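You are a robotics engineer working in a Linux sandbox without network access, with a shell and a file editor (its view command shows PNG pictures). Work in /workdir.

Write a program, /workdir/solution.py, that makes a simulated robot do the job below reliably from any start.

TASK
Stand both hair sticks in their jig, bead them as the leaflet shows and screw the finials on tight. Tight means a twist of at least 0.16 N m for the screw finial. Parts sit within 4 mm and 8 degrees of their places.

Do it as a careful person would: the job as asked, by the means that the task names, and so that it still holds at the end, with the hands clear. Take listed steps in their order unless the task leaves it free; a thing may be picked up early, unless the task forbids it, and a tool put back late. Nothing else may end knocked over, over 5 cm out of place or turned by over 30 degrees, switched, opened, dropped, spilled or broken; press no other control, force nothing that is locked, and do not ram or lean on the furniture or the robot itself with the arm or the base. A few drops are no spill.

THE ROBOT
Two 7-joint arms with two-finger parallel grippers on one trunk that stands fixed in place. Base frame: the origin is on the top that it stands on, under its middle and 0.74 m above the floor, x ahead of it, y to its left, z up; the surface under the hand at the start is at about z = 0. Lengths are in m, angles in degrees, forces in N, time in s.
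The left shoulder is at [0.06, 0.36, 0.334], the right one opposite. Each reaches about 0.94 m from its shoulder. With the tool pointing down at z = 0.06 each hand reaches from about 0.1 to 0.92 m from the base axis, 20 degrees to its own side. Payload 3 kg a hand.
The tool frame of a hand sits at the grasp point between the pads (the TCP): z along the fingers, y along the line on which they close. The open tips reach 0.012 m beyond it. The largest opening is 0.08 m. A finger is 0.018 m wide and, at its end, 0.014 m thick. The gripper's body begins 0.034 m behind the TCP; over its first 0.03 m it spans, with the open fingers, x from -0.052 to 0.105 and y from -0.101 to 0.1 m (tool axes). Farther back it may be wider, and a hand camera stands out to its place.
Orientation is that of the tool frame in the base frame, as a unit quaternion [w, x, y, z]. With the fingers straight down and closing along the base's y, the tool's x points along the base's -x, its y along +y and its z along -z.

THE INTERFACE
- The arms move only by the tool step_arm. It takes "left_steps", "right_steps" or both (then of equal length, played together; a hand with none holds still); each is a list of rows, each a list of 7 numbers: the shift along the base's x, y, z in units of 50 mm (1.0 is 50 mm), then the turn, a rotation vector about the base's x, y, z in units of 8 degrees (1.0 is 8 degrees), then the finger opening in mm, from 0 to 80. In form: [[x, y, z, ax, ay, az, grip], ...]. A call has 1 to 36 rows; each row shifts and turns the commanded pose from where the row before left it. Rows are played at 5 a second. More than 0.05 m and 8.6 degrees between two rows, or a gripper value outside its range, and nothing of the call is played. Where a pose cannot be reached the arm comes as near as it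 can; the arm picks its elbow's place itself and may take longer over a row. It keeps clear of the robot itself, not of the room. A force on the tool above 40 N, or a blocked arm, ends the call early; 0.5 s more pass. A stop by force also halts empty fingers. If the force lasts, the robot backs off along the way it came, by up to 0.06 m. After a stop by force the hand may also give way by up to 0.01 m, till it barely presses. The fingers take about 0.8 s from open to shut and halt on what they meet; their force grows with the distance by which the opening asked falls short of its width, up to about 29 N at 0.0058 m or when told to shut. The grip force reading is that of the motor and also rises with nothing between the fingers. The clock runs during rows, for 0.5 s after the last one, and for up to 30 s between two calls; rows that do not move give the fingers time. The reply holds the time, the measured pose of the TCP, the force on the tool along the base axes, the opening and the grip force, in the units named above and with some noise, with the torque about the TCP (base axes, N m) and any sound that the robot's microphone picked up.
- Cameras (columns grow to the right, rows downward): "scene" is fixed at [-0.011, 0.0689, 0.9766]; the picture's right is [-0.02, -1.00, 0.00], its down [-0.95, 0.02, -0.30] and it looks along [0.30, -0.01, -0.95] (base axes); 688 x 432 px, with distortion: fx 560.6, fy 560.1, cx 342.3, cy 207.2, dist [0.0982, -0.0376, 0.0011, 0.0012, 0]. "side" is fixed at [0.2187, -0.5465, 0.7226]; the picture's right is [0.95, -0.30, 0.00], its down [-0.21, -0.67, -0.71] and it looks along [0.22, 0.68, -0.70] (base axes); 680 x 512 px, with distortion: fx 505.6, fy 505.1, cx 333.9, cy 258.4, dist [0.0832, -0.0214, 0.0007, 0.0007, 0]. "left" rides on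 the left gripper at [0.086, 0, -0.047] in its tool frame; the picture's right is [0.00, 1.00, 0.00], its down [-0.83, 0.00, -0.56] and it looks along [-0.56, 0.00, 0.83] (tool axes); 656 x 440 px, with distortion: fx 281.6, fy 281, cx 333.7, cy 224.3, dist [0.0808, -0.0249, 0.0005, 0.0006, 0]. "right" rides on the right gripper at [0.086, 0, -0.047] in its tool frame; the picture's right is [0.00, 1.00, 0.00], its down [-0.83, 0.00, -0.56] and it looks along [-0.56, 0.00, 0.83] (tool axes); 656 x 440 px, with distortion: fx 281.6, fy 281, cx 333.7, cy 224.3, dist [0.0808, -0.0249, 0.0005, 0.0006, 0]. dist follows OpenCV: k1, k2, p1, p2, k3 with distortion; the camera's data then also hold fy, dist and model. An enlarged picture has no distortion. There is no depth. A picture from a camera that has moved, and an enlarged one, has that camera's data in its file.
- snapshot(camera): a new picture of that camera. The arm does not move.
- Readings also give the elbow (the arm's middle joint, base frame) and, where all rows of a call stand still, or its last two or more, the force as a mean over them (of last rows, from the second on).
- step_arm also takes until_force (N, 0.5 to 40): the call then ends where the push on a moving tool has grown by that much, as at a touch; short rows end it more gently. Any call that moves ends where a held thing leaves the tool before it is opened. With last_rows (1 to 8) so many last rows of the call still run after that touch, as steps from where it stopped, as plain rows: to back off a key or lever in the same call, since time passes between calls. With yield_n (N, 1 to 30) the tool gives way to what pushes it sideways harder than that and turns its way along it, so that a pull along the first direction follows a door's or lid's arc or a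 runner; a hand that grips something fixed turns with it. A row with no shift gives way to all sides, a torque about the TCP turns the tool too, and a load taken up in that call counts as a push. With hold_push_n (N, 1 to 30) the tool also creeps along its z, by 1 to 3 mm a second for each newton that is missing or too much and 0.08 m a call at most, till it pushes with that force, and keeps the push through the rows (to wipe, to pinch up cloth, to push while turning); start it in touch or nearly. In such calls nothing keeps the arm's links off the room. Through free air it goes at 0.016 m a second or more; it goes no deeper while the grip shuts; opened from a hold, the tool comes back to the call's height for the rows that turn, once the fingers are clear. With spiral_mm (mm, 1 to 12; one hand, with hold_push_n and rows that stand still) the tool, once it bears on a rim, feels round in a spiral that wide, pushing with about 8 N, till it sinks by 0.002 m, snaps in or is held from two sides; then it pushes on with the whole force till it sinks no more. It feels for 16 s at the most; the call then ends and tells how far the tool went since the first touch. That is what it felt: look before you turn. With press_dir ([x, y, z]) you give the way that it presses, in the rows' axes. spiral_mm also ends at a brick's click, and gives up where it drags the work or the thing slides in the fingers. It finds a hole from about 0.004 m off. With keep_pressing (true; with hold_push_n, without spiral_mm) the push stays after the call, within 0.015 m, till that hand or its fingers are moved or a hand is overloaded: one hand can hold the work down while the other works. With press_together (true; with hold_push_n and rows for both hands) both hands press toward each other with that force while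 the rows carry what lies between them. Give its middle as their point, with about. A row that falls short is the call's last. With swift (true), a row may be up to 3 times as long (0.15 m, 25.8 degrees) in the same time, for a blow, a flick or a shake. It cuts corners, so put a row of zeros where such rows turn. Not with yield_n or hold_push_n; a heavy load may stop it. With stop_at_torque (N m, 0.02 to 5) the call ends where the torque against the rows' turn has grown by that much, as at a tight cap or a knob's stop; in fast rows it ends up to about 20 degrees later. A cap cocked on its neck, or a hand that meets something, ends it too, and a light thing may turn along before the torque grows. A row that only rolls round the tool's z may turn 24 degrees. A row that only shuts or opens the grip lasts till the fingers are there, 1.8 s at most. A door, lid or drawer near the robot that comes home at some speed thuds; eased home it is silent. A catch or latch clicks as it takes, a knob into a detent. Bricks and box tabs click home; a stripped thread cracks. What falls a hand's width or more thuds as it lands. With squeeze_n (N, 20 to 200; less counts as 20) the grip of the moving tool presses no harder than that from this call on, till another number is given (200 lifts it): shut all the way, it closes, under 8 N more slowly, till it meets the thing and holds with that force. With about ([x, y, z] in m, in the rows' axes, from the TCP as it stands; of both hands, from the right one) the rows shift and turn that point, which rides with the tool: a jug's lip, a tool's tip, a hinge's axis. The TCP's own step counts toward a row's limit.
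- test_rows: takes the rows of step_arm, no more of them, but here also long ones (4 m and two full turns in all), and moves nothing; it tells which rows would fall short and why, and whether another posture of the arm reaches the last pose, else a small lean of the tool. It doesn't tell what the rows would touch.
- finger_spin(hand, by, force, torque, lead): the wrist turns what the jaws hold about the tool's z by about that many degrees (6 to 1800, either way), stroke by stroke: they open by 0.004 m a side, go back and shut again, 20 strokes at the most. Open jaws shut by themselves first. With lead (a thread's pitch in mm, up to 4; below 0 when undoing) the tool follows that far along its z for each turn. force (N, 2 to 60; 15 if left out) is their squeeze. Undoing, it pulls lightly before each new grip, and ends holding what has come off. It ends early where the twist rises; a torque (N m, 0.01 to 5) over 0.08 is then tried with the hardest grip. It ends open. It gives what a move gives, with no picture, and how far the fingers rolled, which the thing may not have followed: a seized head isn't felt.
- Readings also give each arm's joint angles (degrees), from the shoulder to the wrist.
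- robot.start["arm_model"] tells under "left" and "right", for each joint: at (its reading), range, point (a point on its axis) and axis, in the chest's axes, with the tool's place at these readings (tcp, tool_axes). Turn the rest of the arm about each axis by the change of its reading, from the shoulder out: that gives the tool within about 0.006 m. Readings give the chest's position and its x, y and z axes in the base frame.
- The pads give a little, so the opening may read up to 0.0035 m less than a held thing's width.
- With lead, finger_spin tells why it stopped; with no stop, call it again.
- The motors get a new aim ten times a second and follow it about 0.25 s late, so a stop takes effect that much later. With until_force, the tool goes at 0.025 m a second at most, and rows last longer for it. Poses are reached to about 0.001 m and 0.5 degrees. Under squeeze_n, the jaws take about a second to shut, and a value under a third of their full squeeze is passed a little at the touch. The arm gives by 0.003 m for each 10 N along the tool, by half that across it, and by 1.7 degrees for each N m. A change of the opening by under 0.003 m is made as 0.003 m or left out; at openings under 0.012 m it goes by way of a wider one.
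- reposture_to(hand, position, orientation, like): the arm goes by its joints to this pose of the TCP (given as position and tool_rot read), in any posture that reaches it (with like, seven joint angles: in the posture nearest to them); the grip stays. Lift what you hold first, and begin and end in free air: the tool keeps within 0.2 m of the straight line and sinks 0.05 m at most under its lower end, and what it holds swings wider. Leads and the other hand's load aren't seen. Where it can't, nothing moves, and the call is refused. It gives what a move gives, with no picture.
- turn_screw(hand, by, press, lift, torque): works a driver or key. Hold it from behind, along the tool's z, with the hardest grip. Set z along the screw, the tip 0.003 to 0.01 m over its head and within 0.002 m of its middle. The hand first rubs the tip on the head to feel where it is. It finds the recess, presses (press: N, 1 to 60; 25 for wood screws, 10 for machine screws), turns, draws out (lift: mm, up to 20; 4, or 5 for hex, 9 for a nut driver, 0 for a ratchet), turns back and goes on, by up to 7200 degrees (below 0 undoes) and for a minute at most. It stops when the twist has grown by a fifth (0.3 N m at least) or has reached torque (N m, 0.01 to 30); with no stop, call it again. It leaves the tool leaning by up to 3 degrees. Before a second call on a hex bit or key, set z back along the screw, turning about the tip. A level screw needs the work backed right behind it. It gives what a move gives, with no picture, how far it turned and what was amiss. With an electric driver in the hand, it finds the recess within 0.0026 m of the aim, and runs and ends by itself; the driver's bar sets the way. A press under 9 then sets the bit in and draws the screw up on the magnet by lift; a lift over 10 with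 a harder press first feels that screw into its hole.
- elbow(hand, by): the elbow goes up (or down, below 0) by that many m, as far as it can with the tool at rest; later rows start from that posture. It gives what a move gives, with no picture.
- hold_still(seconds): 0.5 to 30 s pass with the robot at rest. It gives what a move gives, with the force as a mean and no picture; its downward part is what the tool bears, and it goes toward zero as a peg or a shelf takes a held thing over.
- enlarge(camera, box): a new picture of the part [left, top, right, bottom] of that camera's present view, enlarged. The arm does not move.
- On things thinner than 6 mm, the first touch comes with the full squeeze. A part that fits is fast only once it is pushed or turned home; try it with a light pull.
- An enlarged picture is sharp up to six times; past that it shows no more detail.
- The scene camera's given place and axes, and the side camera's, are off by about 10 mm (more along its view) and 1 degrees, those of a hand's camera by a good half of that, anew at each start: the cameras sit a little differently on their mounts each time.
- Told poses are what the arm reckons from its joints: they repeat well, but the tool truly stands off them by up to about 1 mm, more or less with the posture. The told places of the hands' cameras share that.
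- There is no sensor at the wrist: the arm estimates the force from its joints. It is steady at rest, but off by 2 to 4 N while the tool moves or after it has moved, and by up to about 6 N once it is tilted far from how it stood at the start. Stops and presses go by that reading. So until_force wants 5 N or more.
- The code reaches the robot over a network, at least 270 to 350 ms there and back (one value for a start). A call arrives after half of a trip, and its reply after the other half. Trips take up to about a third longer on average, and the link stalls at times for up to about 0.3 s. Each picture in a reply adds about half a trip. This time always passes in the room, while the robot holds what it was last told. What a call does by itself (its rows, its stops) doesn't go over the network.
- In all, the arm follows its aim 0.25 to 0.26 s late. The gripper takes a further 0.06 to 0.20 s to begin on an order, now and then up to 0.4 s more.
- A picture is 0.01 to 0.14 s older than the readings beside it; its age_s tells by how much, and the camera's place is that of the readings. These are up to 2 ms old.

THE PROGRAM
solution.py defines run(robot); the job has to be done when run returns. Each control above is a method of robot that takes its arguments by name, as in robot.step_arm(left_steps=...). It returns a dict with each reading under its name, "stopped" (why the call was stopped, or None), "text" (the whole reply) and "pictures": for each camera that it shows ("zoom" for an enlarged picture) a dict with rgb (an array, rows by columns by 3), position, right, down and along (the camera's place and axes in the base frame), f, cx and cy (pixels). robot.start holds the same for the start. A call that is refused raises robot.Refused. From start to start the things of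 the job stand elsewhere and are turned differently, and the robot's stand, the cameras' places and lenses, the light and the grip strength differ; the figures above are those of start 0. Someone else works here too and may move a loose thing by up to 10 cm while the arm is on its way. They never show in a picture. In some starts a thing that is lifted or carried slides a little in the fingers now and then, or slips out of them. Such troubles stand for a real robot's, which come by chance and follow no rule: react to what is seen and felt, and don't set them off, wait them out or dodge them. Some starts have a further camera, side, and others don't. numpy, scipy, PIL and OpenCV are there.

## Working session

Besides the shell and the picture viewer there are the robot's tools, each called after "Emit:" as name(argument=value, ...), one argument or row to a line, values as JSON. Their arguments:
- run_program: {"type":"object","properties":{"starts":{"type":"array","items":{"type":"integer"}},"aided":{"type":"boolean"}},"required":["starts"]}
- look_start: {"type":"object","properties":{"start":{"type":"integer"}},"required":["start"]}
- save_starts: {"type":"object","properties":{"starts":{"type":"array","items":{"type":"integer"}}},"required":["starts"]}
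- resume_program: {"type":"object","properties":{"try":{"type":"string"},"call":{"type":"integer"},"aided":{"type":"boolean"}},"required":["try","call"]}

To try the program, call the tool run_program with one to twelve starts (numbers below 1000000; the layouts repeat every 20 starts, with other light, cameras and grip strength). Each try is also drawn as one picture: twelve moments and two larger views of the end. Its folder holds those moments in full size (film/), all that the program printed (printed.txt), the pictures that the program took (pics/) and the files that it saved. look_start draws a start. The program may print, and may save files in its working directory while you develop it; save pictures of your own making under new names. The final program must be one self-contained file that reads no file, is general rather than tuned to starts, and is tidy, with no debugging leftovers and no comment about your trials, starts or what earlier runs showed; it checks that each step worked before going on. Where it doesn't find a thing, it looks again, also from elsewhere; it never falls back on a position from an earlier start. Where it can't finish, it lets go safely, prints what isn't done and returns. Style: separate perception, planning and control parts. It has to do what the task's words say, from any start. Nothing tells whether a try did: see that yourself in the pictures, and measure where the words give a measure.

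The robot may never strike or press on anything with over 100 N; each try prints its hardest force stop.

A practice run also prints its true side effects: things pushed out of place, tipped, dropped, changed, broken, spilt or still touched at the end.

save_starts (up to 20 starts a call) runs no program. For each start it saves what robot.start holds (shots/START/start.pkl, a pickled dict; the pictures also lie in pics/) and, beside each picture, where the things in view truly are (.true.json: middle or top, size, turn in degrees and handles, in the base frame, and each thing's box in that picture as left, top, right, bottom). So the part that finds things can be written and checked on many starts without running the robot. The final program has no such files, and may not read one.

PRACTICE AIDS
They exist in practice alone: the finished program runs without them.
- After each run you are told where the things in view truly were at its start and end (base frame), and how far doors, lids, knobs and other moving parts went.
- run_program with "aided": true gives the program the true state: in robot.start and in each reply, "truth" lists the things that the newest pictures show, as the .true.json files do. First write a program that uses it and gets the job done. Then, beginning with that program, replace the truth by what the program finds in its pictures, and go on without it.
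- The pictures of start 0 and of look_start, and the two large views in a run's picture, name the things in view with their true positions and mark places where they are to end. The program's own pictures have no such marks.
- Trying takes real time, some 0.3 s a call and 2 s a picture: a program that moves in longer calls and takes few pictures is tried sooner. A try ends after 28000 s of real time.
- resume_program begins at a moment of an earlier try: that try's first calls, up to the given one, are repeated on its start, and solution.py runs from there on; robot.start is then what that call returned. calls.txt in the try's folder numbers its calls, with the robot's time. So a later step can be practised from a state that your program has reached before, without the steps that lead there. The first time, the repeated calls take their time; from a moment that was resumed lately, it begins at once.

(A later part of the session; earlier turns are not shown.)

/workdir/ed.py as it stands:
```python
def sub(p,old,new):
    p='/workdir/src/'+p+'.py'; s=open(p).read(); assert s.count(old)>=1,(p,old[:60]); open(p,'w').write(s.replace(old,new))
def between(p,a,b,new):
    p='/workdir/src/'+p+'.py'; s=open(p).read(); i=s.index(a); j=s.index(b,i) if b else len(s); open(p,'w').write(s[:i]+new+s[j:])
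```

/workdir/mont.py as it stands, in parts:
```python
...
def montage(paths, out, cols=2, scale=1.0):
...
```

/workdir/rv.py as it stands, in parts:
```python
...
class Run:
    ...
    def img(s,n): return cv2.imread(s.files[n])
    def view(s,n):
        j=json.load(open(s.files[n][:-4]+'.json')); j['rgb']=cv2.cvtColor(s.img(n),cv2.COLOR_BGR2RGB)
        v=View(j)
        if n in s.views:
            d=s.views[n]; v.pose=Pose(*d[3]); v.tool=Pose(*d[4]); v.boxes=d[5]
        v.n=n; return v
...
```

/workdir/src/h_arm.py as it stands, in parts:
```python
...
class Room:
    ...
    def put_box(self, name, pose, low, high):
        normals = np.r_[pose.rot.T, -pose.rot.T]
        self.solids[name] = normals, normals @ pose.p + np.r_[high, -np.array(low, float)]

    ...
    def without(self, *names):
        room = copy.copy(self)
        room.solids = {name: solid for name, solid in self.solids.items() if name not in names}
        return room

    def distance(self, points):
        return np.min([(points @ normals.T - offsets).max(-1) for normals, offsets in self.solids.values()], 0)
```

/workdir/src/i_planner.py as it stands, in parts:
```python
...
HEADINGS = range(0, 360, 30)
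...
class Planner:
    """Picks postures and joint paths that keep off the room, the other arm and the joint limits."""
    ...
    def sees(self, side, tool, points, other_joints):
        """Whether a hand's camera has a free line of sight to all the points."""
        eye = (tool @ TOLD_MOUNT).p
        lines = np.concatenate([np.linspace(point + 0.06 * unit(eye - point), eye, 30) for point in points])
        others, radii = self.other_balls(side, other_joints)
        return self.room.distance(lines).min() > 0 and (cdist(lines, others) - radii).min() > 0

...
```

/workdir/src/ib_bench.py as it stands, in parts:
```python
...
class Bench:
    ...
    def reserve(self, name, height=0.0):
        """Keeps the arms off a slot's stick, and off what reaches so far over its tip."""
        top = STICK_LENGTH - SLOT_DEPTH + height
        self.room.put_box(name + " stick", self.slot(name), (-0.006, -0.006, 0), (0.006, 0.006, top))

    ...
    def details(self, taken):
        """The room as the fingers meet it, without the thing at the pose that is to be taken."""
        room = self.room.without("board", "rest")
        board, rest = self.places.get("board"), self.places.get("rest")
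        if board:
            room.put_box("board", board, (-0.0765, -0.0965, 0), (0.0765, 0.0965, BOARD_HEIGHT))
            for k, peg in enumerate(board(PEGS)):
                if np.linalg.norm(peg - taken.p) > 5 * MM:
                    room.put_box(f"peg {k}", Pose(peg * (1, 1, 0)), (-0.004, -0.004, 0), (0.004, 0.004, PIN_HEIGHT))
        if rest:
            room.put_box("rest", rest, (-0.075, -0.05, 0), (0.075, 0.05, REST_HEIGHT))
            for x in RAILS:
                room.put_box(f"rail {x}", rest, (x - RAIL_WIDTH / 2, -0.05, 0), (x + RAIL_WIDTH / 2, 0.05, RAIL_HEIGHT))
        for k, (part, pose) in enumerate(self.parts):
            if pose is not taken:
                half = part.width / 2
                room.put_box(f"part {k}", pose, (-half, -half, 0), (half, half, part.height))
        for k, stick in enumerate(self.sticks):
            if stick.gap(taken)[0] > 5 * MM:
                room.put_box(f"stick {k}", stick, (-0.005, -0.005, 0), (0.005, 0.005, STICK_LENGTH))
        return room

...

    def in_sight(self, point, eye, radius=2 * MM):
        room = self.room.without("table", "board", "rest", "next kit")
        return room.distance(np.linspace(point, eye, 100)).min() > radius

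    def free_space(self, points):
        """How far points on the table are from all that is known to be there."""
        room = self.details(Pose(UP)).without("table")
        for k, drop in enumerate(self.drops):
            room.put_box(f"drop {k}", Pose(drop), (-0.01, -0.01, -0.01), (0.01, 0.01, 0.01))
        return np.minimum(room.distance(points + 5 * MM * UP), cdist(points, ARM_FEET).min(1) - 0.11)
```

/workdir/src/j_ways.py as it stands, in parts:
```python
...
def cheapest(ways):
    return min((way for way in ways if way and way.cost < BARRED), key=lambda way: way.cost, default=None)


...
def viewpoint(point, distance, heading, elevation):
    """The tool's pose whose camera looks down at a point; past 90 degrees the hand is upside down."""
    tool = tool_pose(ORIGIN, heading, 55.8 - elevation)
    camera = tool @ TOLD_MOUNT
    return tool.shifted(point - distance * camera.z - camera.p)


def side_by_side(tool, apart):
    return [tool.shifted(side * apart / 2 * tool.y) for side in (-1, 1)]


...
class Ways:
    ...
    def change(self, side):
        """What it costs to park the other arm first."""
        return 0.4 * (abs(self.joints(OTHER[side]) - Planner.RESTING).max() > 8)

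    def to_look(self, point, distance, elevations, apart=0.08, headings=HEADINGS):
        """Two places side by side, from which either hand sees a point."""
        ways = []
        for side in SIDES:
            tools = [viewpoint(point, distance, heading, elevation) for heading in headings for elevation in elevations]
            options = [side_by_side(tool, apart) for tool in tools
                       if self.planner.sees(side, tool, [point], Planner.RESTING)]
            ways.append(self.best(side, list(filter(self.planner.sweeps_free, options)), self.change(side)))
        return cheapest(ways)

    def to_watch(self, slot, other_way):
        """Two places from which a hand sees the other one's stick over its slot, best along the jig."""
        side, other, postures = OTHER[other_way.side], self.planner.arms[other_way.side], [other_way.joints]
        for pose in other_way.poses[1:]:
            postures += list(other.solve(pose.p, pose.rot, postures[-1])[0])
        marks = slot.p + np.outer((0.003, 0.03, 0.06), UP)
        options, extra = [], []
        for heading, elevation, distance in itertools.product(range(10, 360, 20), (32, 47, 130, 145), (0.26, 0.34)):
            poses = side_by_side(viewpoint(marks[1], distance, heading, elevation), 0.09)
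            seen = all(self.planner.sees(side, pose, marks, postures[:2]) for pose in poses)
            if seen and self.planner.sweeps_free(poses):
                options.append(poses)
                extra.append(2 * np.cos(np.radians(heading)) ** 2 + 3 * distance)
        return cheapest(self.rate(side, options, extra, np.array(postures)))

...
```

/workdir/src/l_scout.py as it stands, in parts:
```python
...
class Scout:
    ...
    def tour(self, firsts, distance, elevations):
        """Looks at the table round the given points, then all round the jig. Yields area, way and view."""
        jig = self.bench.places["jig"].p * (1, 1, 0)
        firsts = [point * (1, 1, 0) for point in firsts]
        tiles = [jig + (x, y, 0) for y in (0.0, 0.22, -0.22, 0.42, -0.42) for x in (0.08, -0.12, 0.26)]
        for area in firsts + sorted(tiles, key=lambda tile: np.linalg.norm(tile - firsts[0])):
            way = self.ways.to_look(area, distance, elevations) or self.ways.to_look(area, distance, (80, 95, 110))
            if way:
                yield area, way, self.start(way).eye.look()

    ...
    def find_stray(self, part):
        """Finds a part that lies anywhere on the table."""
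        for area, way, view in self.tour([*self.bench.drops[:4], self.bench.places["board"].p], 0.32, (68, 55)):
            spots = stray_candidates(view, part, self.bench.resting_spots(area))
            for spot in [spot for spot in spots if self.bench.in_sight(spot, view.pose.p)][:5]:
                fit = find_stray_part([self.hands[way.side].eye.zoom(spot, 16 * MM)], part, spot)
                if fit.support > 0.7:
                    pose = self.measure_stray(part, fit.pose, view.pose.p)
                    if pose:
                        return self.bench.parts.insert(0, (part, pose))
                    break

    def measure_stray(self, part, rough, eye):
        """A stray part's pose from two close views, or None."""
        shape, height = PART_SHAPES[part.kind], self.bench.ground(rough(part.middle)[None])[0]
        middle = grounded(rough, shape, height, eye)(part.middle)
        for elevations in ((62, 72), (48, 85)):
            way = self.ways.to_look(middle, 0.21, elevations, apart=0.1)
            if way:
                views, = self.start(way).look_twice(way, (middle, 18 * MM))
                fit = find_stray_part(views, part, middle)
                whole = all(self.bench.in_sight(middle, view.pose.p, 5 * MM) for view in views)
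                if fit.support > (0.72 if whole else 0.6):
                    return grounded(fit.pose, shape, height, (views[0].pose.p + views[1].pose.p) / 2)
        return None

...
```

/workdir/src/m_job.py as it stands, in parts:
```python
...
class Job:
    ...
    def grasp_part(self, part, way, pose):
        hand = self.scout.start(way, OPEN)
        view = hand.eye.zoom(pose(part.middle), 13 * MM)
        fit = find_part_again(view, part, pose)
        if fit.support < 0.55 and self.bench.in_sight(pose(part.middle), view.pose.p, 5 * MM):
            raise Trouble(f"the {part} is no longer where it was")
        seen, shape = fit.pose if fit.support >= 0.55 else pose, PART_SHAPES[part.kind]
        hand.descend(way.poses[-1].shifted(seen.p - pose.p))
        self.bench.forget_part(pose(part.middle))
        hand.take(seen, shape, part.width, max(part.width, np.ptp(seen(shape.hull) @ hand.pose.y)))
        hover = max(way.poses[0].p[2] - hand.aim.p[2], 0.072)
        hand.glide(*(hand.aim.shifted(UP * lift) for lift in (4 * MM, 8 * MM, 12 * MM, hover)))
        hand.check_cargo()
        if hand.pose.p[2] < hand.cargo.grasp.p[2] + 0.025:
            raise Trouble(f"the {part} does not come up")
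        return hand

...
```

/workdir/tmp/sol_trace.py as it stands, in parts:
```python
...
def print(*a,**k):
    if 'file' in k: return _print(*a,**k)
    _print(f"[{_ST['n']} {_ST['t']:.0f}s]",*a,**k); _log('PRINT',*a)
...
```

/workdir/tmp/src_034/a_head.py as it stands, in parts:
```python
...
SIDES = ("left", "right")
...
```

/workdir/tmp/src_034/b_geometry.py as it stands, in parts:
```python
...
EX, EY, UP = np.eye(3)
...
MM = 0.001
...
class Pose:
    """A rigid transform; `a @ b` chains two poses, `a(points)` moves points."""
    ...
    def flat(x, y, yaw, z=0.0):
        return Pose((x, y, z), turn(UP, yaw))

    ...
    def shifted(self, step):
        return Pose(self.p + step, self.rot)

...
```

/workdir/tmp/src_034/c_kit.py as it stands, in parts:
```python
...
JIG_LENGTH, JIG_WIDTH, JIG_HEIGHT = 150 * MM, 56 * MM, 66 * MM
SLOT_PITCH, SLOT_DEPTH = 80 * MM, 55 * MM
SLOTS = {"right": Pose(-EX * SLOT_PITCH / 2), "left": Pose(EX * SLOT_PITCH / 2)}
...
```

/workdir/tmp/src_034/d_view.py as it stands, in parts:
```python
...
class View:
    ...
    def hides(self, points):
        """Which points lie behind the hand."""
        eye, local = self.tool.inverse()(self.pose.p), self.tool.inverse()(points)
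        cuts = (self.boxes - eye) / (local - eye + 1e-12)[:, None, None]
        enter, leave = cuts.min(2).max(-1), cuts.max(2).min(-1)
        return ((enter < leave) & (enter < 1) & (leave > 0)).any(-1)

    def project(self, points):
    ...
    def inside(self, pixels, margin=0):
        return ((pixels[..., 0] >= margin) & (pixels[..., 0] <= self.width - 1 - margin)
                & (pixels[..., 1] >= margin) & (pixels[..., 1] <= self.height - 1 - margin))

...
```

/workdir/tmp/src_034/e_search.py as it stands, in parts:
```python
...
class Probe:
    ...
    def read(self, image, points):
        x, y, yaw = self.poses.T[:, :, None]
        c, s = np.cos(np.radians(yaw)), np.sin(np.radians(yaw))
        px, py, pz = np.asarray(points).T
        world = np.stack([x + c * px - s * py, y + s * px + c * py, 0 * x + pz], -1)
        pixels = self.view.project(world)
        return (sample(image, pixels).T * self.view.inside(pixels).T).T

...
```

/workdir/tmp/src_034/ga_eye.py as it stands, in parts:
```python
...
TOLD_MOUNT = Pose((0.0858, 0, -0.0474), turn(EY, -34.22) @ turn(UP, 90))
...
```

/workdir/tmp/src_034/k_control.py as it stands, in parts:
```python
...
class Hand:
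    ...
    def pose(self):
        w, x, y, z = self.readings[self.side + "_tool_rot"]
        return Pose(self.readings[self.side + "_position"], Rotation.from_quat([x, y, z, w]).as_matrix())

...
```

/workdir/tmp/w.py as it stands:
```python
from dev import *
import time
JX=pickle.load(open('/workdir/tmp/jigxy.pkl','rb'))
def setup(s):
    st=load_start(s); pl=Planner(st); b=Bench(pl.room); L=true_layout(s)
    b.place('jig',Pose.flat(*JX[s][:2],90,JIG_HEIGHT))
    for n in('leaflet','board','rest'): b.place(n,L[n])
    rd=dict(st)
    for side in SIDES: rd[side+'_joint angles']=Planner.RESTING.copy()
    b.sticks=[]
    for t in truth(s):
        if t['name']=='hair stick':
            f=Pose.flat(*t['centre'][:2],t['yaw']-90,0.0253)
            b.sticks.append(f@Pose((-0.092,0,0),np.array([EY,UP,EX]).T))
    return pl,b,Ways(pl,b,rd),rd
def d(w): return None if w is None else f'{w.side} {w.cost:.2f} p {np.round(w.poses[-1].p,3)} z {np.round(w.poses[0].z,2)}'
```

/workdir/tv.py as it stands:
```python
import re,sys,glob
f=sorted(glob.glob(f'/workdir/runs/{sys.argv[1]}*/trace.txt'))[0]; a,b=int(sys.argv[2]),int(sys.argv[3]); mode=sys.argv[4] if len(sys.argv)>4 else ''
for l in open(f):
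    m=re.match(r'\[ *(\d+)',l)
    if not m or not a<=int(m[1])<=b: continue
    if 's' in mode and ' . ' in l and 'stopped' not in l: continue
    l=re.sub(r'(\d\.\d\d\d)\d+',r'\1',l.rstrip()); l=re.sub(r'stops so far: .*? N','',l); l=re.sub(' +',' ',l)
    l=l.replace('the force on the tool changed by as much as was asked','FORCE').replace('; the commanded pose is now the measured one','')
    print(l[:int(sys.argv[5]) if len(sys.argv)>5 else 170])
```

Emit:
run_program(
  starts=[7,3,20,21,28,33],
)

```text
start 7: the program ran to its end; ended at 1682 s after 902 calls; force stops 1, the hardest at 40 N; side effects: none; picture: runs/037_start7/film.png
truly, at the start (base frame, m): hair stick middle [0.264, 0.199, 0.025], turned 31.0 degrees; spacer bead middle [0.36, -0.209, 0.024], turned -58.0 degrees; round bead middle [0.305, -0.302, 0.028], turned -58.0 degrees; barrel bead middle [0.293, -0.192, 0.028], turned -58.0 degrees; round bead middle [0.401, -0.184, 0.028], turned -58.0 degrees; spacer bead middle [0.346, -0.277, 0.024], turned -58.0 degrees; hair stick middle [0.306, 0.225, 0.025], turned 31.0 degrees; round bead middle [0.252, -0.217, 0.028], turned -58.0 degrees; barrel bead middle [0.387, -0.252, 0.028], turned -58.0 degrees; barrel bead middle [0.319, -0.234, 0.028], turned -58.0 degrees; round bead middle [0.375, -0.141, 0.028], turned -58.0 degrees; screw finial middle [0.279, -0.26, 0.03], turned 122.0 degrees; screw finial middle [0.427, -0.226, 0.03], turned 122.0 degrees; leaflet middle [0.627, 0.039, 0.133], turned -89.0 degrees; bead board middle [0.34, -0.222, 0.013], turned -58.0 degrees; snap pearl middle [0.397, -0.5, 0.027], turned 90.0 degrees
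truly, at the end (base frame, m): hair stick middle [0.285, 0.02, 0.102], turned -81.0 degrees; spacer bead middle [0.285, 0.02, 0.129], turned -65.0 degrees; round bead middle [0.285, 0.02, 0.14], turned 72.0 degrees; barrel bead middle [0.285, 0.02, 0.156], turned -144.0 degrees; round bead middle [0.247, -0.08, 0.008], turned 92.0 degrees; spacer bead middle [0.346, -0.277, 0.024], turned -58.0 degrees; hair stick middle [0.285, -0.06, 0.102], turned -90.0 degrees; round bead middle [0.285, -0.06, 0.133], turned -33.0 degrees; barrel bead middle [0.285, -0.06, 0.148], turned -179.0 degrees; barrel bead middle [0.285, -0.06, 0.164], turned -26.0 degrees; round bead middle [0.285, -0.06, 0.18], turned 154.0 degrees; screw finial middle [0.279, -0.26, 0.03], turned 122.0 degrees; screw finial middle [0.427, -0.226, 0.03], turned 122.0 degrees
[171 321s] planted yellow barrel bead jig 0.045 -0.038 [0.323 0.025 0.   ] [-0.5  -0.01 -0.87]
[171 321s] Trouble at 'thread a yellow barrel bead on the right stick': planted
[261 502s] planted teal round bead jig 0.0 0.04 [ 0.246 -0.02   0.   ] [ 0.21 -0.   -0.98]
[261 502s] Trouble at 'thread a teal round bead on the left stick': planted
[377 737s] planted white barrel bead jig -0.06 -0.038 [ 0.323 -0.08   0.   ] [-0.21 -0.   -0.98]
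[377 737s] Trouble at 'thread a white barrel bead on the left stick': planted
[462 912s] planted purple round bead jig 0.015 -0.04 [ 0.325 -0.005  0.   ] [-0.5   0.   -0.87]
[462 912s] Trouble at 'thread a purple round bead on the right stick': planted
[551 1100s] planted red round bead jig -0.06 0.04 [ 0.246 -0.08   0.   ] [ 0.21 -0.   -0.98]
[551 1100s] Trouble at 'thread a red round bead on the left stick': planted
[638 1244s] Trouble at 'thread a red round bead on the left stick': cannot find a red round bead
[725 1394s] Trouble at 'thread a red round bead on the left stick': cannot find a red round bead
[812 1537s] Trouble at 'thread a red round bead on the left stick': cannot find a red round bead
[898 1677s] Trouble at 'thread a red round bead on the left stick': cannot find a red round bead
[900 1682s] Not done: thread a red round bead on the left stick; thread a gold spacer bead on the left stick
real 3432s cpu 291s

start 3: the program ran to its end; ended at 1561 s after 834 calls; force stops 2, the hardest at 40 N; side effects: none; picture: runs/037_start3/film.png
truly, at the start (base frame, m): hair stick middle [0.326, 0.241, 0.025], turned 2.0 degrees; spacer bead middle [0.296, -0.175, 0.024], turned -104.0 degrees; round bead middle [0.191, -0.201, 0.028], turned -104.0 degrees; barrel bead middle [0.261, -0.115, 0.028], turned -104.0 degrees; round bead middle [0.343, -0.186, 0.028], turned -104.0 degrees; spacer bead middle [0.238, -0.212, 0.024], turned -104.0 degrees; hair stick middle [0.376, 0.243, 0.025], turned 2.0 degrees; round bead middle [0.215, -0.104, 0.028], turned -104.0 degrees; barrel bead middle [0.284, -0.224, 0.028], turned -104.0 degrees; barrel bead middle [0.249, -0.164, 0.028], turned -104.0 degrees; round bead middle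 [0.355, -0.138, 0.028], turned -104.0 degrees; screw finial middle [0.203, -0.152, 0.03], turned 76.0 degrees; screw finial middle [0.331, -0.235, 0.03], turned 76.0 degrees; leaflet middle [0.55, 0.121, 0.133], turned -85.0 degrees; stick rest middle [0.351, 0.259, 0.011], turned -88.0 degrees; snap pearl middle [0.347, -0.45, 0.027], turned 90.0 degrees
truly, at the end (base frame, m): hair stick middle [0.235, -0.01, 0.102], turned -81.0 degrees; spacer bead middle [0.235, 0.07, 0.129], turned -105.0 degrees; round bead middle [0.236, 0.07, 0.14], turned -74.0 degrees; barrel bead middle [0.236, 0.07, 0.156], turned -52.0 degrees; round bead middle [0.234, -0.01, 0.133], turned -111.0 degrees; spacer bead middle [0.237, -0.212, 0.024], turned -104.0 degrees; hair stick middle [0.235, 0.07, 0.102], turned -90.0 degrees; round bead middle [0.197, -0.031, 0.008], turned 136.0 degrees; barrel bead middle [0.235, -0.01, 0.148], turned -62.0 degrees; barrel bead middle [0.235, -0.01, 0.164], turned -104.0 degrees; round bead middle [0.235, -0.01, 0.18], turned 62.0 degrees; screw finial middle [0.203, -0.153, 0.03], turned 76.0 degrees; screw finial middle [0.331, -0.235, 0.03], turned 76.0 degrees
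[168 297s] planted yellow barrel bead jig 0.045 -0.038 [0.272 0.074 0.   ] [-0.5  -0.03 -0.87]
[168 297s] Trouble at 'thread a yellow barrel bead on the right stick': planted
[235 428s] no plant jig
[291 565s] planted white barrel bead jig -0.06 -0.038 [ 0.273 -0.031  0.   ] [-0.21 -0.   -0.98]
[291 565s] Trouble at 'thread a white barrel bead on the left stick': planted
[388 766s] planted purple round bead jig 0.015 -0.04 [0.274 0.044 0.   ] [-0.5  -0.   -0.87]
[388 766s] Trouble at 'thread a purple round bead on the right stick': planted
[420 837s] Trouble at 'thread a purple round bead on the right stick': the right hand is empty
[494 983s] planted red round bead jig -0.06 0.04 [ 0.195 -0.031  0.   ] [ 0.21  0.   -0.98]
[494 983s] Trouble at 'thread a red round bead on the left stick': planted
[581 1128s] Trouble at 'thread a red round bead on the left stick': cannot find a red round bead
[666 1275s] Trouble at 'thread a red round bead on the left stick': cannot find a red round bead
[748 1415s] Trouble at 'thread a red round bead on the left stick': cannot find a red round bead
[832 1556s] Trouble at 'thread a red round bead on the left stick': cannot find a red round bead
[834 1561s] Not done: thread a red round bead on the left stick; thread a gold spacer bead on the left stick
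real 3163s cpu 292s

start 20: the program ran to its end; ended at 1073 s after 532 calls; force stops 0; side effects: none; picture: runs/037_start20/film.png
truly, at the start (base frame, m): hair stick middle [0.238, 0.312, 0.025], turned 15.0 degrees; spacer bead middle [0.303, -0.137, 0.024], turned -66.0 degrees; round bead middle [0.236, -0.222, 0.028], turned -66.0 degrees; barrel bead middle [0.239, -0.111, 0.028], turned -66.0 degrees; round bead middle [0.347, -0.117, 0.028], turned -66.0 degrees; spacer bead middle [0.279, -0.202, 0.024], turned -66.0 degrees; hair stick middle [0.287, 0.324, 0.025], turned 15.0 degrees; round bead middle [0.195, -0.131, 0.028], turned -66.0 degrees; barrel bead middle [0.323, -0.183, 0.028], turned -66.0 degrees; barrel bead middle [0.259, -0.157, 0.028], turned -66.0 degrees; round bead middle [0.326, -0.072, 0.028], turned -66.0 degrees; screw finial middle [0.215, -0.176, 0.03], turned 114.0 degrees; screw finial middle [0.367, -0.163, 0.03], turned 114.0 degrees; leaflet middle [0.59, 0.056, 0.133], turned -81.0 degrees; stick rest middle [0.258, 0.334, 0.011], turned -75.0 degrees
truly, at the end (base frame, m): hair stick middle [0.285, 0.12, 0.102], turned -88.0 degrees; spacer bead middle [0.303, -0.137, 0.024], turned -66.0 degrees; round bead middle [0.285, 0.121, 0.141], turned -173.0 degrees; barrel bead middle [0.285, 0.041, 0.164], turned -37.0 degrees; round bead middle [0.285, 0.04, 0.133], turned -97.0 degrees; spacer bead middle [0.286, 0.12, 0.129], turned -37.0 degrees; hair stick middle [0.285, 0.04, 0.102], turned -92.0 degrees; round bead middle [0.195, -0.131, 0.028], turned -66.0 degrees; barrel bead middle [0.285, 0.04, 0.148], turned -101.0 degrees; barrel bead middle [0.318, 0.175, 0.007],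 turned 28.0 degrees; round bead middle [0.326, -0.072, 0.028], turned -66.0 degrees; screw finial middle [0.215, -0.176, 0.03], turned 114.0 degrees; screw finial middle [0.367, -0.163, 0.03], turned 114.0 degrees
[175 308s] Trouble at 'thread a yellow barrel bead on the right stick': the left hand is empty
[273 509s] planted teal round bead jig 0.0 0.04 [0.245 0.079 0.   ] [ 0.21 -0.   -0.98]
[273 509s] Trouble at 'thread a teal round bead on the left stick': planted
[389 740s] planted white barrel bead jig -0.06 -0.038 [0.322 0.019 0.   ] [-0.21  0.   -0.98]
[389 740s] Trouble at 'thread a white barrel bead on the left stick': planted
[416 784s] Trouble at 'thread a white barrel bead on the left stick': neither arm can reach there
[457 907s] Trouble at 'thread a white barrel bead on the left stick': the right hand is empty
[492 984s] Trouble at 'thread a white barrel bead on the left stick': the right fingers met something on their way down
[528 1064s] Trouble at 'thread a white barrel bead on the left stick': the right fingers met something on their way down
[532 1073s] Not done: thread a white barrel bead on the left stick; thread a purple round bead on the right stick; thread a red round bead on the left stick; thread a gold spacer bead on the left stick
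real 2135s cpu 228s

start 21: the program ran to its end; ended at 1368 s after 773 calls; force stops 0; side effects: none; picture: runs/037_start21/film.png
truly, at the start (base frame, m): hair stick middle [0.244, 0.275, 0.025], turned 1.0 degrees; spacer bead middle [0.164, -0.193, 0.024], turned -113.0 degrees; round bead middle [0.056, -0.201, 0.028], turned -113.0 degrees; barrel bead middle [0.14, -0.128, 0.028], turned -113.0 degrees; round bead middle [0.208, -0.212, 0.028], turned -113.0 degrees; spacer bead middle [0.1, -0.22, 0.024], turned -113.0 degrees; hair stick middle [0.294, 0.276, 0.025], turned 1.0 degrees; round bead middle [0.096, -0.109, 0.028], turned -113.0 degrees; barrel bead middle [0.145, -0.239, 0.028], turned -113.0 degrees; barrel bead middle [0.12, -0.174, 0.028], turned -113.0 degrees; round bead middle [0.228, -0.166, 0.028], turned -113.0 degrees; screw finial middle [0.076, -0.155, 0.03], turned 67.0 degrees; screw finial middle [0.189, -0.258, 0.03], turned 67.0 degrees; leaflet middle [0.537, 0.141, 0.133], turned -85.0 degrees; stick rest middle [0.268, 0.293, 0.011], turned -89.0 degrees
truly, at the end (base frame, m): hair stick middle [0.235, -0.01, 0.102], turned -82.0 degrees; spacer bead middle [0.164, -0.193, 0.024], turned -113.0 degrees; round bead middle [0.235, 0.069, 0.14], turned 97.0 degrees; barrel bead middle [0.235, 0.07, 0.156], turned -82.0 degrees; round bead middle [0.235, -0.01, 0.133], turned -87.0 degrees; spacer bead middle [0.235, 0.069, 0.129], turned 99.0 degrees; hair stick middle [0.235, 0.07, 0.102], turned -90.0 degrees; round bead middle [0.197, -0.03, 0.008], turned 82.0 degrees; barrel bead middle [0.235, -0.011, 0.148], turned -174.0 degrees; barrel bead middle [0.235, -0.011, 0.164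], turned -114.0 degrees; round bead middle [0.234, -0.01, 0.18], turned -113.0 degrees; screw finial middle [0.076, -0.155, 0.03], turned 67.0 degrees; screw finial middle [0.189, -0.258, 0.03], turned 67.0 degrees
[157 272s] no take jig 0.045 -0.038
[177 318s] no plant jig
[217 416s] no take jig -0.06 -0.038
[250 495s] planted purple round bead jig 0.015 -0.04 [0.275 0.045 0.   ] [-0.5   0.   -0.87]
[250 495s] Trouble at 'thread a purple round bead on the right stick': planted
[305 606s] Trouble at 'thread a purple round bead on the right stick': the purple round bead is no longer where it was
[367 727s] planted red round bead jig -0.06 0.04 [ 0.196 -0.03   0.   ] [ 0.21 -0.   -0.98]
[367 727s] Trouble at 'thread a red round bead on the left stick': planted
[471 891s] Trouble at 'thread a red round bead on the left stick': cannot find a red round bead
[571 1043s] Trouble at 'thread a red round bead on the left stick': cannot find a red round bead
[670 1202s] Trouble at 'thread a red round bead on the left stick': cannot find a red round bead
[769 1363s] Trouble at 'thread a red round bead on the left stick': cannot find a red round bead
[771 1368s] Not done: thread a red round bead on the left stick; thread a gold spacer bead on the left stick
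real 2828s cpu 286s

start 28: the program ran to its end; ended at 1775 s after 967 calls; force stops 0; side effects: none; picture: runs/037_start28/film.png
truly, at the start (base frame, m): hair stick middle [0.202, 0.141, 0.025], turned 21.0 degrees; spacer bead middle [0.341, -0.282, 0.024], turned -108.0 degrees; round bead middle [0.234, -0.299, 0.028], turned -108.0 degrees; barrel bead middle [0.311, -0.219, 0.028], turned -108.0 degrees; round bead middle [0.386, -0.297, 0.028], turned -108.0 degrees; spacer bead middle [0.279, -0.314, 0.024], turned -108.0 degrees; hair stick middle [0.248, 0.159, 0.025], turned 21.0 degrees; round bead middle [0.266, -0.204, 0.028], turned -108.0 degrees; barrel bead middle [0.325, -0.329, 0.028], turned -108.0 degrees; barrel bead middle [0.295, -0.266, 0.028], turned -108.0 degrees; round bead middle [0.402, -0.249, 0.028], turned -108.0 degrees; screw finial middle [0.25, -0.251, 0.03], turned 72.0 degrees; screw finial middle [0.37, -0.344, 0.03], turned 72.0 degrees; leaflet middle [0.56, 0.078, 0.133], turned -84.0 degrees; snap pearl middle [0.397, -0.5, 0.027], turned 90.0 degrees; bead board middle [0.318, -0.274, 0.013], turned -108.0 degrees
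truly, at the end (base frame, m): hair stick middle [0.285, 0.02, 0.102], turned -90.0 degrees; spacer bead middle [0.284, 0.02, 0.129], turned -82.0 degrees; round bead middle [0.285, 0.02, 0.14], turned 56.0 degrees; barrel bead middle [0.284, -0.06, 0.164], turned -109.0 degrees; round bead middle [0.247, -0.082, 0.008], turned 82.0 degrees; spacer bead middle [0.279, -0.314, 0.024], turned -108.0 degrees; hair stick middle [0.285, -0.059, 0.102], turned -90.0 degrees; round bead middle [0.285, -0.059, 0.133], turned -99.0 degrees; barrel bead middle [0.285, -0.059, 0.148], turned -69.0 degrees; barrel bead middle [0.285, 0.02, 0.156], turned -117.0 degrees; round bead middle [0.285, -0.059, 0.18], turned 150.0 degrees; screw finial middle [0.25, -0.251, 0.03], turned 72.0 degrees; screw finial middle [0.37, -0.344, 0.03], turned 72.0 degrees
[171 296s] planted yellow barrel bead jig 0.045 -0.038 [0.323 0.024 0.   ] [-0.5   0.   -0.87]
[171 296s] Trouble at 'thread a yellow barrel bead on the right stick': planted
[267 488s] Trouble at 'thread a teal round bead on the left stick': the left hand is empty
[394 743s] planted white barrel bead jig -0.06 -0.038 [ 0.323 -0.081  0.   ] [-0.5  -0.   -0.87]
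[394 743s] Trouble at 'thread a white barrel bead on the left stick': planted
[480 916s] planted purple round bead jig 0.015 -0.04 [ 0.324 -0.006  0.   ] [-0.5  -0.   -0.87]
[480 916s] Trouble at 'thread a purple round bead on the right stick': planted
[602 1161s] planted red round bead jig -0.06 0.04 [ 0.245 -0.081  0.   ] [ 0.21  0.   -0.98]
[602 1161s] Trouble at 'thread a red round bead on the left stick': planted
[693 1318s] Trouble at 'thread a red round bead on the left stick': cannot find a red round bead
[782 1466s] Trouble at 'thread a red round bead on the left stick': cannot find a red round bead
[872 1614s] Trouble at 'thread a red round bead on the left stick': cannot find a red round bead
[961 1767s] Trouble at 'thread a red round bead on the left stick': cannot find a red round bead
[965 1775s] Not done: thread a red round bead on the left stick; thread a gold spacer bead on the left stick
real 3618s cpu 300s

start 33: the program ran to its end; ended at 1585 s after 859 calls; force stops 0; side effects: none; picture: runs/037_start33/film.png
truly, at the start (base frame, m): hair stick middle [0.22, 0.291, 0.025], turned -2.0 degrees; spacer bead middle [0.215, -0.116, 0.024], turned -69.0 degrees; round bead middle [0.143, -0.196, 0.028], turned -69.0 degrees; barrel bead middle [0.152, -0.086, 0.028], turned -69.0 degrees; round bead middle [0.259, -0.099, 0.028], turned -69.0 degrees; spacer bead middle [0.187, -0.179, 0.024], turned -69.0 degrees; hair stick middle [0.27, 0.289, 0.025], turned -2.0 degrees; round bead middle [0.107, -0.103, 0.028], turned -69.0 degrees; barrel bead middle [0.232, -0.162, 0.028], turned -69.0 degrees; barrel bead middle [0.17, -0.133, 0.028], turned -69.0 degrees; round bead middle [0.242, -0.052, 0.028], turned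 -69.0 degrees; screw finial middle [0.125, -0.15, 0.03], turned 111.0 degrees; screw finial middle [0.277, -0.145, 0.03], turned 111.0 degrees; leaflet middle [0.563, 0.18, 0.133], turned -81.0 degrees; stick rest middle [0.246, 0.307, 0.011], turned -92.0 degrees; snap pearl middle [0.397, -0.4, 0.027], turned 90.0 degrees
truly, at the end (base frame, m): hair stick middle [0.285, 0.041, 0.102], turned -82.0 degrees; spacer bead middle [0.215, -0.116, 0.024], turned -69.0 degrees; round bead middle [0.286, 0.12, 0.14], turned -61.0 degrees; barrel bead middle [0.286, 0.042, 0.164], turned -8.0 degrees; round bead middle [0.285, 0.041, 0.133], turned -126.0 degrees; spacer bead middle [0.286, 0.12, 0.129], turned -38.0 degrees; hair stick middle [0.285, 0.119, 0.102], turned -90.0 degrees; round bead middle [0.246, 0.02, 0.008], turned -144.0 degrees; barrel bead middle [0.285, 0.041, 0.148], turned -161.0 degrees; barrel bead middle [0.286, 0.12, 0.156], turned 15.0 degrees; round bead middle [0.286, 0.042, 0.18], turned -100.0 degrees; screw finial middle [0.125, -0.15, 0.03], turned 111.0 degrees; screw finial middle [0.277, -0.145, 0.03], turned 111.0 degrees
[183 343s] planted yellow barrel bead jig 0.045 -0.038 [0.323 0.125 0.   ] [-0.5   0.   -0.87]
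[183 343s] Trouble at 'thread a yellow barrel bead on the right stick': planted
[275 534s] planted teal round bead jig 0.0 0.04 [0.245 0.08  0.   ] [ 0.21 -0.   -0.98]
[275 534s] Trouble at 'thread a teal round bead on the left stick': planted
[392 770s] planted white barrel bead jig -0.06 -0.038 [0.323 0.02  0.   ] [-0.5   0.04 -0.87]
[392 770s] Trouble at 'thread a white barrel bead on the left stick': planted
[470 925s] no take jig 0.015 -0.0395
[514 1020s] planted red round bead jig -0.06 0.04 [0.245 0.02  0.   ] [ 0.21 -0.   -0.98]
[514 1020s] Trouble at 'thread a red round bead on the left stick': planted
[601 1166s] Trouble at 'thread a red round bead on the left stick': cannot find a red round bead
[684 1303s] Trouble at 'thread a red round bead on the left stick': cannot find a red round bead
[770 1442s] Trouble at 'thread a red round bead on the left stick': cannot find a red round bead
[855 1580s] Trouble at 'thread a red round bead on the left stick': cannot find a red round bead
[857 1585s] Not done: thread a red round bead on the left stick; thread a gold spacer bead on the left stick
real 3220s cpu 263s
```

```bash
cd /workdir; python3 tv.py 037_start33 514 545 s 150 | grep -v "search" | head -22; for r in 7 3 21 28; do grep "find_stray_part red" runs/037_start$r/trace.txt | grep -v "sup 0.[0-4]" | head -3 | cut -c1-130; done; grep -h "passed its limit" runs/037*/trace.txt | grep " \. " | cut -c1-120
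```

```text
[514 1020.5] PRINT planted red round bead jig -0.06 0.04 [0.245 0.02 0. ] [ 0.21 -0. -0.98]
[514 1020.5] PRINT Trouble at 'thread a red round bead on the left stick': planted
[517 1027.5] to_look way right cost 0.19 n 2 p (298.5 53.0 302.5) z [ 0.05 0.09 -0.99] j [ 60. -13. 0. 139. 0. 48. -0.] 0.8s
[523 1035.8] find_seated_part red round bead [521, 523] sup 0.00 p (282.9 121.3 165.1) z [0. 0. 1.] yaw 0.0 0.1s
[523 1035.8] to_look way left cost 0.66 n 2 p (180.4 -63.7 182.0) z [ 0.05 0.09 -0.99] j [ 73. -2. 2. 145. -7. 41. -40.] 0.8s
[532 1050.4] board ['gold finial', 'gold spacer bead', 'gold finial']
[532 1050.4] to_look way left cost 0.10 n 2 p (349.1 6.0 215.9) z [-0.01 0.01 -1. ] j [ 51. -5. -0. 143. 0. 42. -160.] 0.7s
[536 1059.4] to_look way left cost 0.05 n 2 p (288.8 -84.0 215.9) z [-0.01 0. -1. ] j [ 62. 1. 1. 136. 1. 43. -118.] 0.7s
[539 1063.8] to_look way left cost 0.27 n 2 p (248.1 15.6 215.9) z [-0.01 0.01 -1. ] j [ 61. -16. 1. 155. 0. 42. -179.] 0.7s
[542 1068.6] to_look way left cost 0.08 n 2 p (469.0 65.8 215.9) z [-0.01 0.01 -1. ] j [ 36. 2. -1. 134. 0. 44. -174.] 0.8s
[545 1073.0] to_look way left cost 0.06 n 2 p (262.0 -100.2 215.9) z [-0.01 0. -1. ] j [ 66. 2. 0. 135. 1. 43. -115.] 0.6s
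[198  364.1]  . l step take/set_grip (278.6 73.6 15.1) g12.9 F [1.3, -1.1, 0.9] Mz -0.07 gf 30.5 stops so far: 1, the ha
[492  979.5]  . r step _plant/descend (191.1 -30.7 14.4) g16.7 F [1.6, 0.8, 1.2] Mz 0.06 gf 31.2 stops so far: 2, the ha
[260  499.8]  . l step release/set_grip (241.5 -20.3 14.0) g29.5 F [2.0, -1.7, -0.6] Mz 0.09 gf 0.0 stops so far: 1, the
```

```bash
cd /workdir && python3 - <<'E'
exec(open('rv.py').read())
r=Run('037_start33'); ims=[]
P=np.array([0.246,0.02,0.008])
for n in sorted(r.files):
    if 533<=n<=601 and n in r.views:
        v=r.view(n); px=v.project(P)
        if v.inside(px[None],6)[0]:
            im=r.img(n); cv2.circle(im,tuple(int(x) for x in px),14,(0,255,0),1); ims.append(im); print(n,np.round(v.pose.p,3),v.hides(P[None]))
montage(ims[:6],'tmp/m.png',3,0.7)
E
python3 tv.py 037_start20 416 532 s 170 | grep -v "sup 0.[0-4]\|search\|to_look\|seated"
```

```text
536 [ 0.419 -0.031  0.254] [False]
539 [ 0.368 -0.082  0.254] [False]
542 [ 0.29  -0.052  0.254] [False]
545 [0.538 0.028 0.254] [False]
548 [ 0.341 -0.098  0.255] [False]
551 [0.416 0.034 0.254] [False]
564 [ 0.589 -0.265  0.305] [False]
[416 784.3] find_stray_part white barrel bead [414, 416] sup 0.90 p (322.9 19.4 1.2) z [0.001 0.002 1. ] yaw 15.0 1.5s
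[416 784.3] to_take_part white barrel bead None 1.0s
[416 784.3] to_fetch_part white barrel bead None 37.6s
[416 784.3] PRINT Trouble at 'thread a white barrel bead on the left stick': neither arm can reach there
[433 843.1] board ['red round bead', 'purple round bead', 'gold finial', 'gold spacer bead', 'gold finial']
[438 852.3] find_stray_part white barrel bead [438] sup 0.92 p (323.7 20.0 3.5) z [0.005 0.004 1. ] yaw 15.0 0.7s
[443 859.6] find_stray_part white barrel bead [441, 443] sup 0.90 p (322.8 19.3 17.6) z [-0.003 -0. -1. ] yaw 165.0 1.4s
[443 859.6] to_take_part white barrel bead None 1.1s
[443 859.6] to_fetch_part white barrel bead way right cost 3.06 n 4 p (329.5 20.7 124.1) z [-0.5 -0.03 -0.87] j [ -20. 44. 68. 128. -23. 59. -118.] 12.1s
[451 888.8] find_part_again white barrel bead [451] sup 0.92 p (322.5 19.4 16.1) z [-0.003 -0. -1. ] yaw 165.0 0.1s
[452 895.6] . r step grasp_part/descend (331.2 21.4 15.1) g30.0 F [0.1, -2.6, 1.8] Mz -0.24 gf 0.3 stopped in row 27 (right hand): FORCE; the commanded pose now lies on t
[454 899.7] to_take_part white barrel bead way left cost 3.41 n 2 p (468.7 361.2 47.6) z [ 0. 0. -1.] j [ 53. 24. -43. 149. 53. 20. 22.]; (468.7 361.2 0.1) yaw 165.0 0.5s
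[454 899.7] to_lay_for_threading right white barrel bead way right cost 5.98 n 3 p (460.0 359.2 105.0) z [ 0.5 0.03 -0.87] j [ 72. 63. -12. 59. -23. 47. 78.] 1.3s
[457 907.3] . r repo take_part/lay_down (469.2 194.2 266.4) g0.0 F [-0.7, -1.5, -1.9] Mz 0.08 gf 30.4 j [42, 31, 19, 86, -23, 69, 0] heard: thud stopped (right hand): the
[457 907.3] PRINT Trouble at 'thread a white barrel bead on the left stick': the right hand is empty
[474 934.1] board ['gold finial', 'gold spacer bead', 'gold finial', 'purple round bead', 'red round bead']
[478 940.1] find_stray_part white barrel bead [478] sup 0.93 p (319.8 167.5 10.3) z [-0.297 0.949 -0.108] yaw -141.7 0.7s
[486 956.0] find_stray_part white barrel bead [484, 486] sup 0.99 p (319.5 167.8 9.3) z [-0.29 0.953 -0.083] yaw -146.4 1.6s
[486 956.0] to_take_part white barrel bead None 0.1s
[486 956.0] to_fetch_part white barrel bead way right cost 2.20 n 4 p (316.9 174.9 123.6) z [-0.15 -0.65 -0.74] j [ 69. 50. -3. 73. -5. 99. -10.] 9.9s
[491 976.7] find_part_again white barrel bead [491] sup 1.00 p (319.4 167.6 8.2) z [-0.29 0.953 -0.083] yaw -146.4 0.2s
[492 983.5] . r step grasp_part/descend (316.7 175.3 18.0) g30.0 F [1.6, -1.7, -1.9] Mz -0.12 gf 0.1 stopped in row 26 (right hand): FORCE; the commanded pose now lies on
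[492 983.5] PRINT Trouble at 'thread a white barrel bead on the left stick': the right fingers met something on their way down
[511 1015.5] board ['gold finial', 'gold spacer bead', 'gold finial', 'purple round bead', 'red round bead']
[515 1021.1] find_stray_part white barrel bead [515] sup 0.94 p (319.6 167.2 10.0) z [-0.291 0.954 -0.071] yaw -149.1 0.8s
[523 1037.1] find_stray_part white barrel bead [521, 523] sup 0.97 p (319.2 167.6 9.0) z [-0.292 0.954 -0.075] yaw -146.6 1.6s
[523 1037.1] to_take_part white barrel bead None 0.1s
[523 1037.1] to_fetch_part white barrel bead way right cost 2.31 n 4 p (316.7 174.8 123.5) z [-0.15 -0.65 -0.74] j [ 86. 54. -28. 72. 11. 99. -20.] 10.5s
[527 1056.7] find_part_again white barrel bead [527] sup 1.00 p (319.4 167.5 8.1) z [-0.292 0.954 -0.075] yaw -146.6 0.2s
[528 1063.7] . r step grasp_part/descend (317.0 175.7 17.8) g30.0 F [-0.2, -3.9, -1.3] Mz -0.07 gf 0.1 stopped in row 27 (right hand): FORCE; the commanded pose now lies 
[528 1063.7] PRINT Trouble at 'thread a white barrel bead on the left stick': the right fingers met something on their way down
[532 1073.3] PRINT Not done: thread a white barrel bead on the left stick; thread a purple round bead on the right stick; thread a red round bead on the left stick; threa
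```

View /workdir/tmp/m.png

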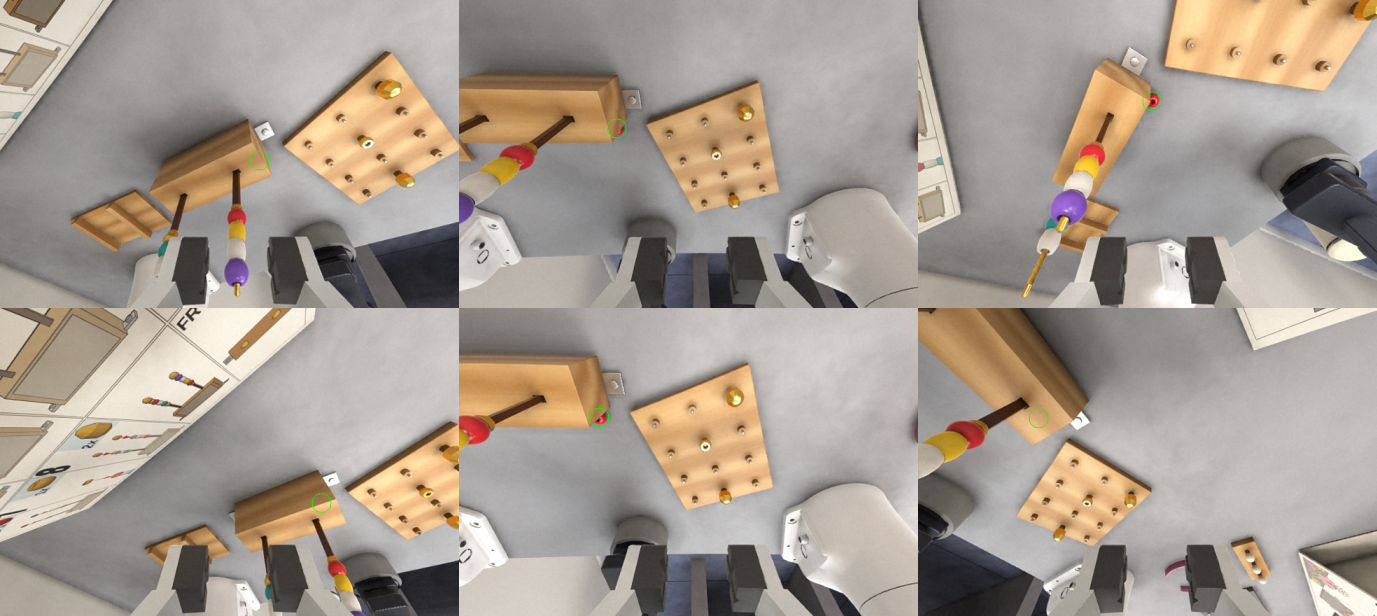

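```bash
cd /workdir && python3 - <<'E'
exec(open('rv.py').read())
r=Run('037_start33'); ims=[]
J=Pose.flat(0.285,0.08,90)
for n in (539,542):
    v=r.view(n); im=cv2.resize(r.img(n),None,fx=6,fy=6,interpolation=cv2.INTER_CUBIC)
    box=np.array([(-0.075,-0.01,0.002),(-0.097,-0.01,0.002),(-0.097,0.01,0.002),(-0.075,0.01,0.002)])
    px=(v.project(J(box))+0.5)*6
    cv2.polylines(im,[px.astype(np.int32)],True,(0,255,0),1)
    for z in (0.002,0.005,0.008): cv2.circle(im,tuple(((v.project(J(np.array([-0.086,0,z])))+0.5)*6).astype(int).tolist()),2,(0,0,255),-1)
    c=px.mean(0).astype(int); ims.append(im[c[1]-200:c[1]+200,c[0]-200:c[0]+200])
montage(ims,'tmp/m.png',2,1.0)
E
```

```text
(no output)
```

View /workdir/tmp/m.png

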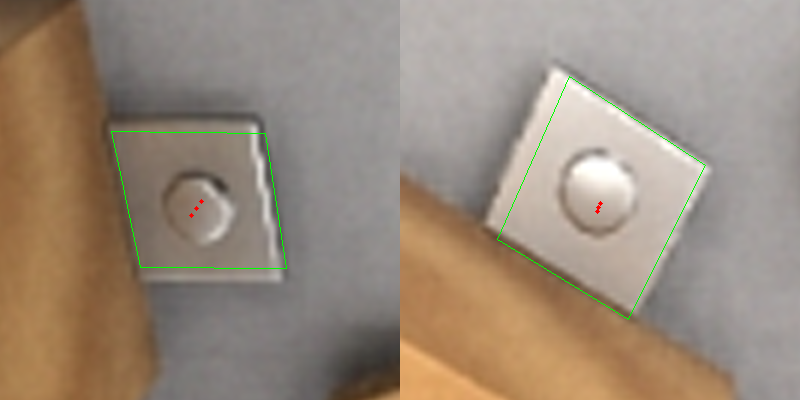

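```bash
cd /workdir && python3 - <<'E'
exec(open('ed.py').read())
sub('c_kit','''SLOT_PITCH, SLOT_DEPTH =''','''TAB_SPAN, TAB_WIDTH, TAB_HEIGHT = 196 * MM, 26 * MM, 5 * MM
SLOT_PITCH, SLOT_DEPTH =''')
sub('ib_bench','''        board, rest = self.places.get("board"), self.places.get("rest")
''','''        jig, board, rest = map(self.places.get, ("jig", "board", "rest"))
        if jig:
            corner = np.array([TAB_SPAN / 2, TAB_WIDTH / 2, TAB_HEIGHT])
            room.put_box("tabs", jig.shifted(-UP * JIG_HEIGHT), -corner, corner)
''')
between('ib_bench','    def in_sight','    def free_space','''    def sight(self, point, eye):
        """By how much a line of sight misses the taller things."""
        return self.room.without("table", "board", "rest", "next kit").distance(np.linspace(point, eye, 100)).min()

''')
sub('l_scout','self.bench.in_sight(spot, view.pose.p)][:5]','self.bench.sight(spot, view.pose.p) > 2 * MM][:5]')
sub('l_scout','all(self.bench.in_sight(middle, view.pose.p, 5 * MM) for view in views)','all(self.bench.sight(middle, view.pose.p) > 5 * MM for view in views)')
sub('m_job','self.bench.in_sight(pose(part.middle), view.pose.p, 5 * MM)','self.bench.sight(pose(part.middle), view.pose.p) > 5 * MM')
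between('j_ways','    def to_look','    def to_watch','''    def to_look(self, point, distance, elevations, apart=0.08, headings=HEADINGS):
        """Two places side by side, from which either hand sees a point, best with nothing near the lines of sight."""
        ways = []
        for side in SIDES:
            tools = [viewpoint(point, distance, heading, elevation) for heading in headings for elevation in elevations]
            options = [side_by_side(tool, apart) for tool in tools
                       if self.planner.sees(side, tool, [point], Planner.RESTING)]
            options = list(filter(self.planner.sweeps_free, options))
            sights = [[self.bench.sight(point, (pose @ TOLD_MOUNT).p) for pose in poses] for poses in options]
            extra = [self.change(side) + np.clip(1 - np.array(sight) / 0.008, 0, 1) @ (3, 2) for sight in sights]
            ways.append(self.best(side, options, extra))
        return cheapest(ways)

''')
sub('l_scout','''        tiles = [jig + (x, y, 0) for y in (0.0, 0.22, -0.22, 0.42, -0.42) for x in (0.08, -0.12, 0.26)]
''','''        tiles = [jig + (x, y, 0) for y in (0.0, 0.22, -0.22, 0.42, -0.42) for x in (0.08, -0.12, 0.26)]
        tiles += [jig + (x, y, 0) for x in (-0.04, 0.04) for y in (-0.04, 0.04)]
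''')
E
grep -n "in_sight" src/*.py; python3 - <<'E'
exec(open('tmp/w.py').read())
import time
for s in (13,3,7,6,5):
    pl,b,ways,rd=setup(s)
    for n in SLOTS: b.reserve(n)
    J=b.places['jig'].p*(1,1,0); t=time.time(); seen={}
    pts=[J+(x,y,0.008) for x in(-0.038,0.038) for y in (-0.07,-0.04,0,0.04,0.07)]
    best=np.full(len(pts),-1.)
    for a in [J+(x,y,0) for x in(-0.04,0.04) for y in(-0.04,0.04)]:
        w=ways.to_look(a,0.32,(68,55)) or ways.to_look(a,0.32,(80,95,110))
        if w: best=np.maximum(best,[b.sight(p,(w.poses[0]@TOLD_MOUNT).p) for p in pts])
    print(s,np.round(best*1000).astype(int),end=' | ')
    for p in pts[:5:2]+pts[7:8]:
        w=ways.to_look(p,0.21,(62,72),apart=0.1) or ways.to_look(p,0.21,(48,85),apart=0.1)
        print(w and [round(b.sight(p,(q@TOLD_MOUNT).p)*1000) for q in w.poses],end=' ')
    print(round(time.time()-t))
E
```

```text
13 [8 8 8 8 8 8 8 8 8 8] | [8, -5] [8, 8] [-5, 8] [8, 8] 3
3 [8 8 8 8 8 8 8 8 8 8] | [4, 8] [2, 8] [-5, 8] [8, 8] 3
7 [8 8 8 8 8 8 8 8 8 8] | [8, -5] [8, 8] [-5, 8] [8, 8] 3
6 [8 8 8 8 8 8 8 8 8 8] | None None [-1, 8] [8, 8] 3
5 [8 8 8 8 8 8 8 8 8 8] | [4, 8] [1, 8] [-5, 8] [8, 8] 3
```

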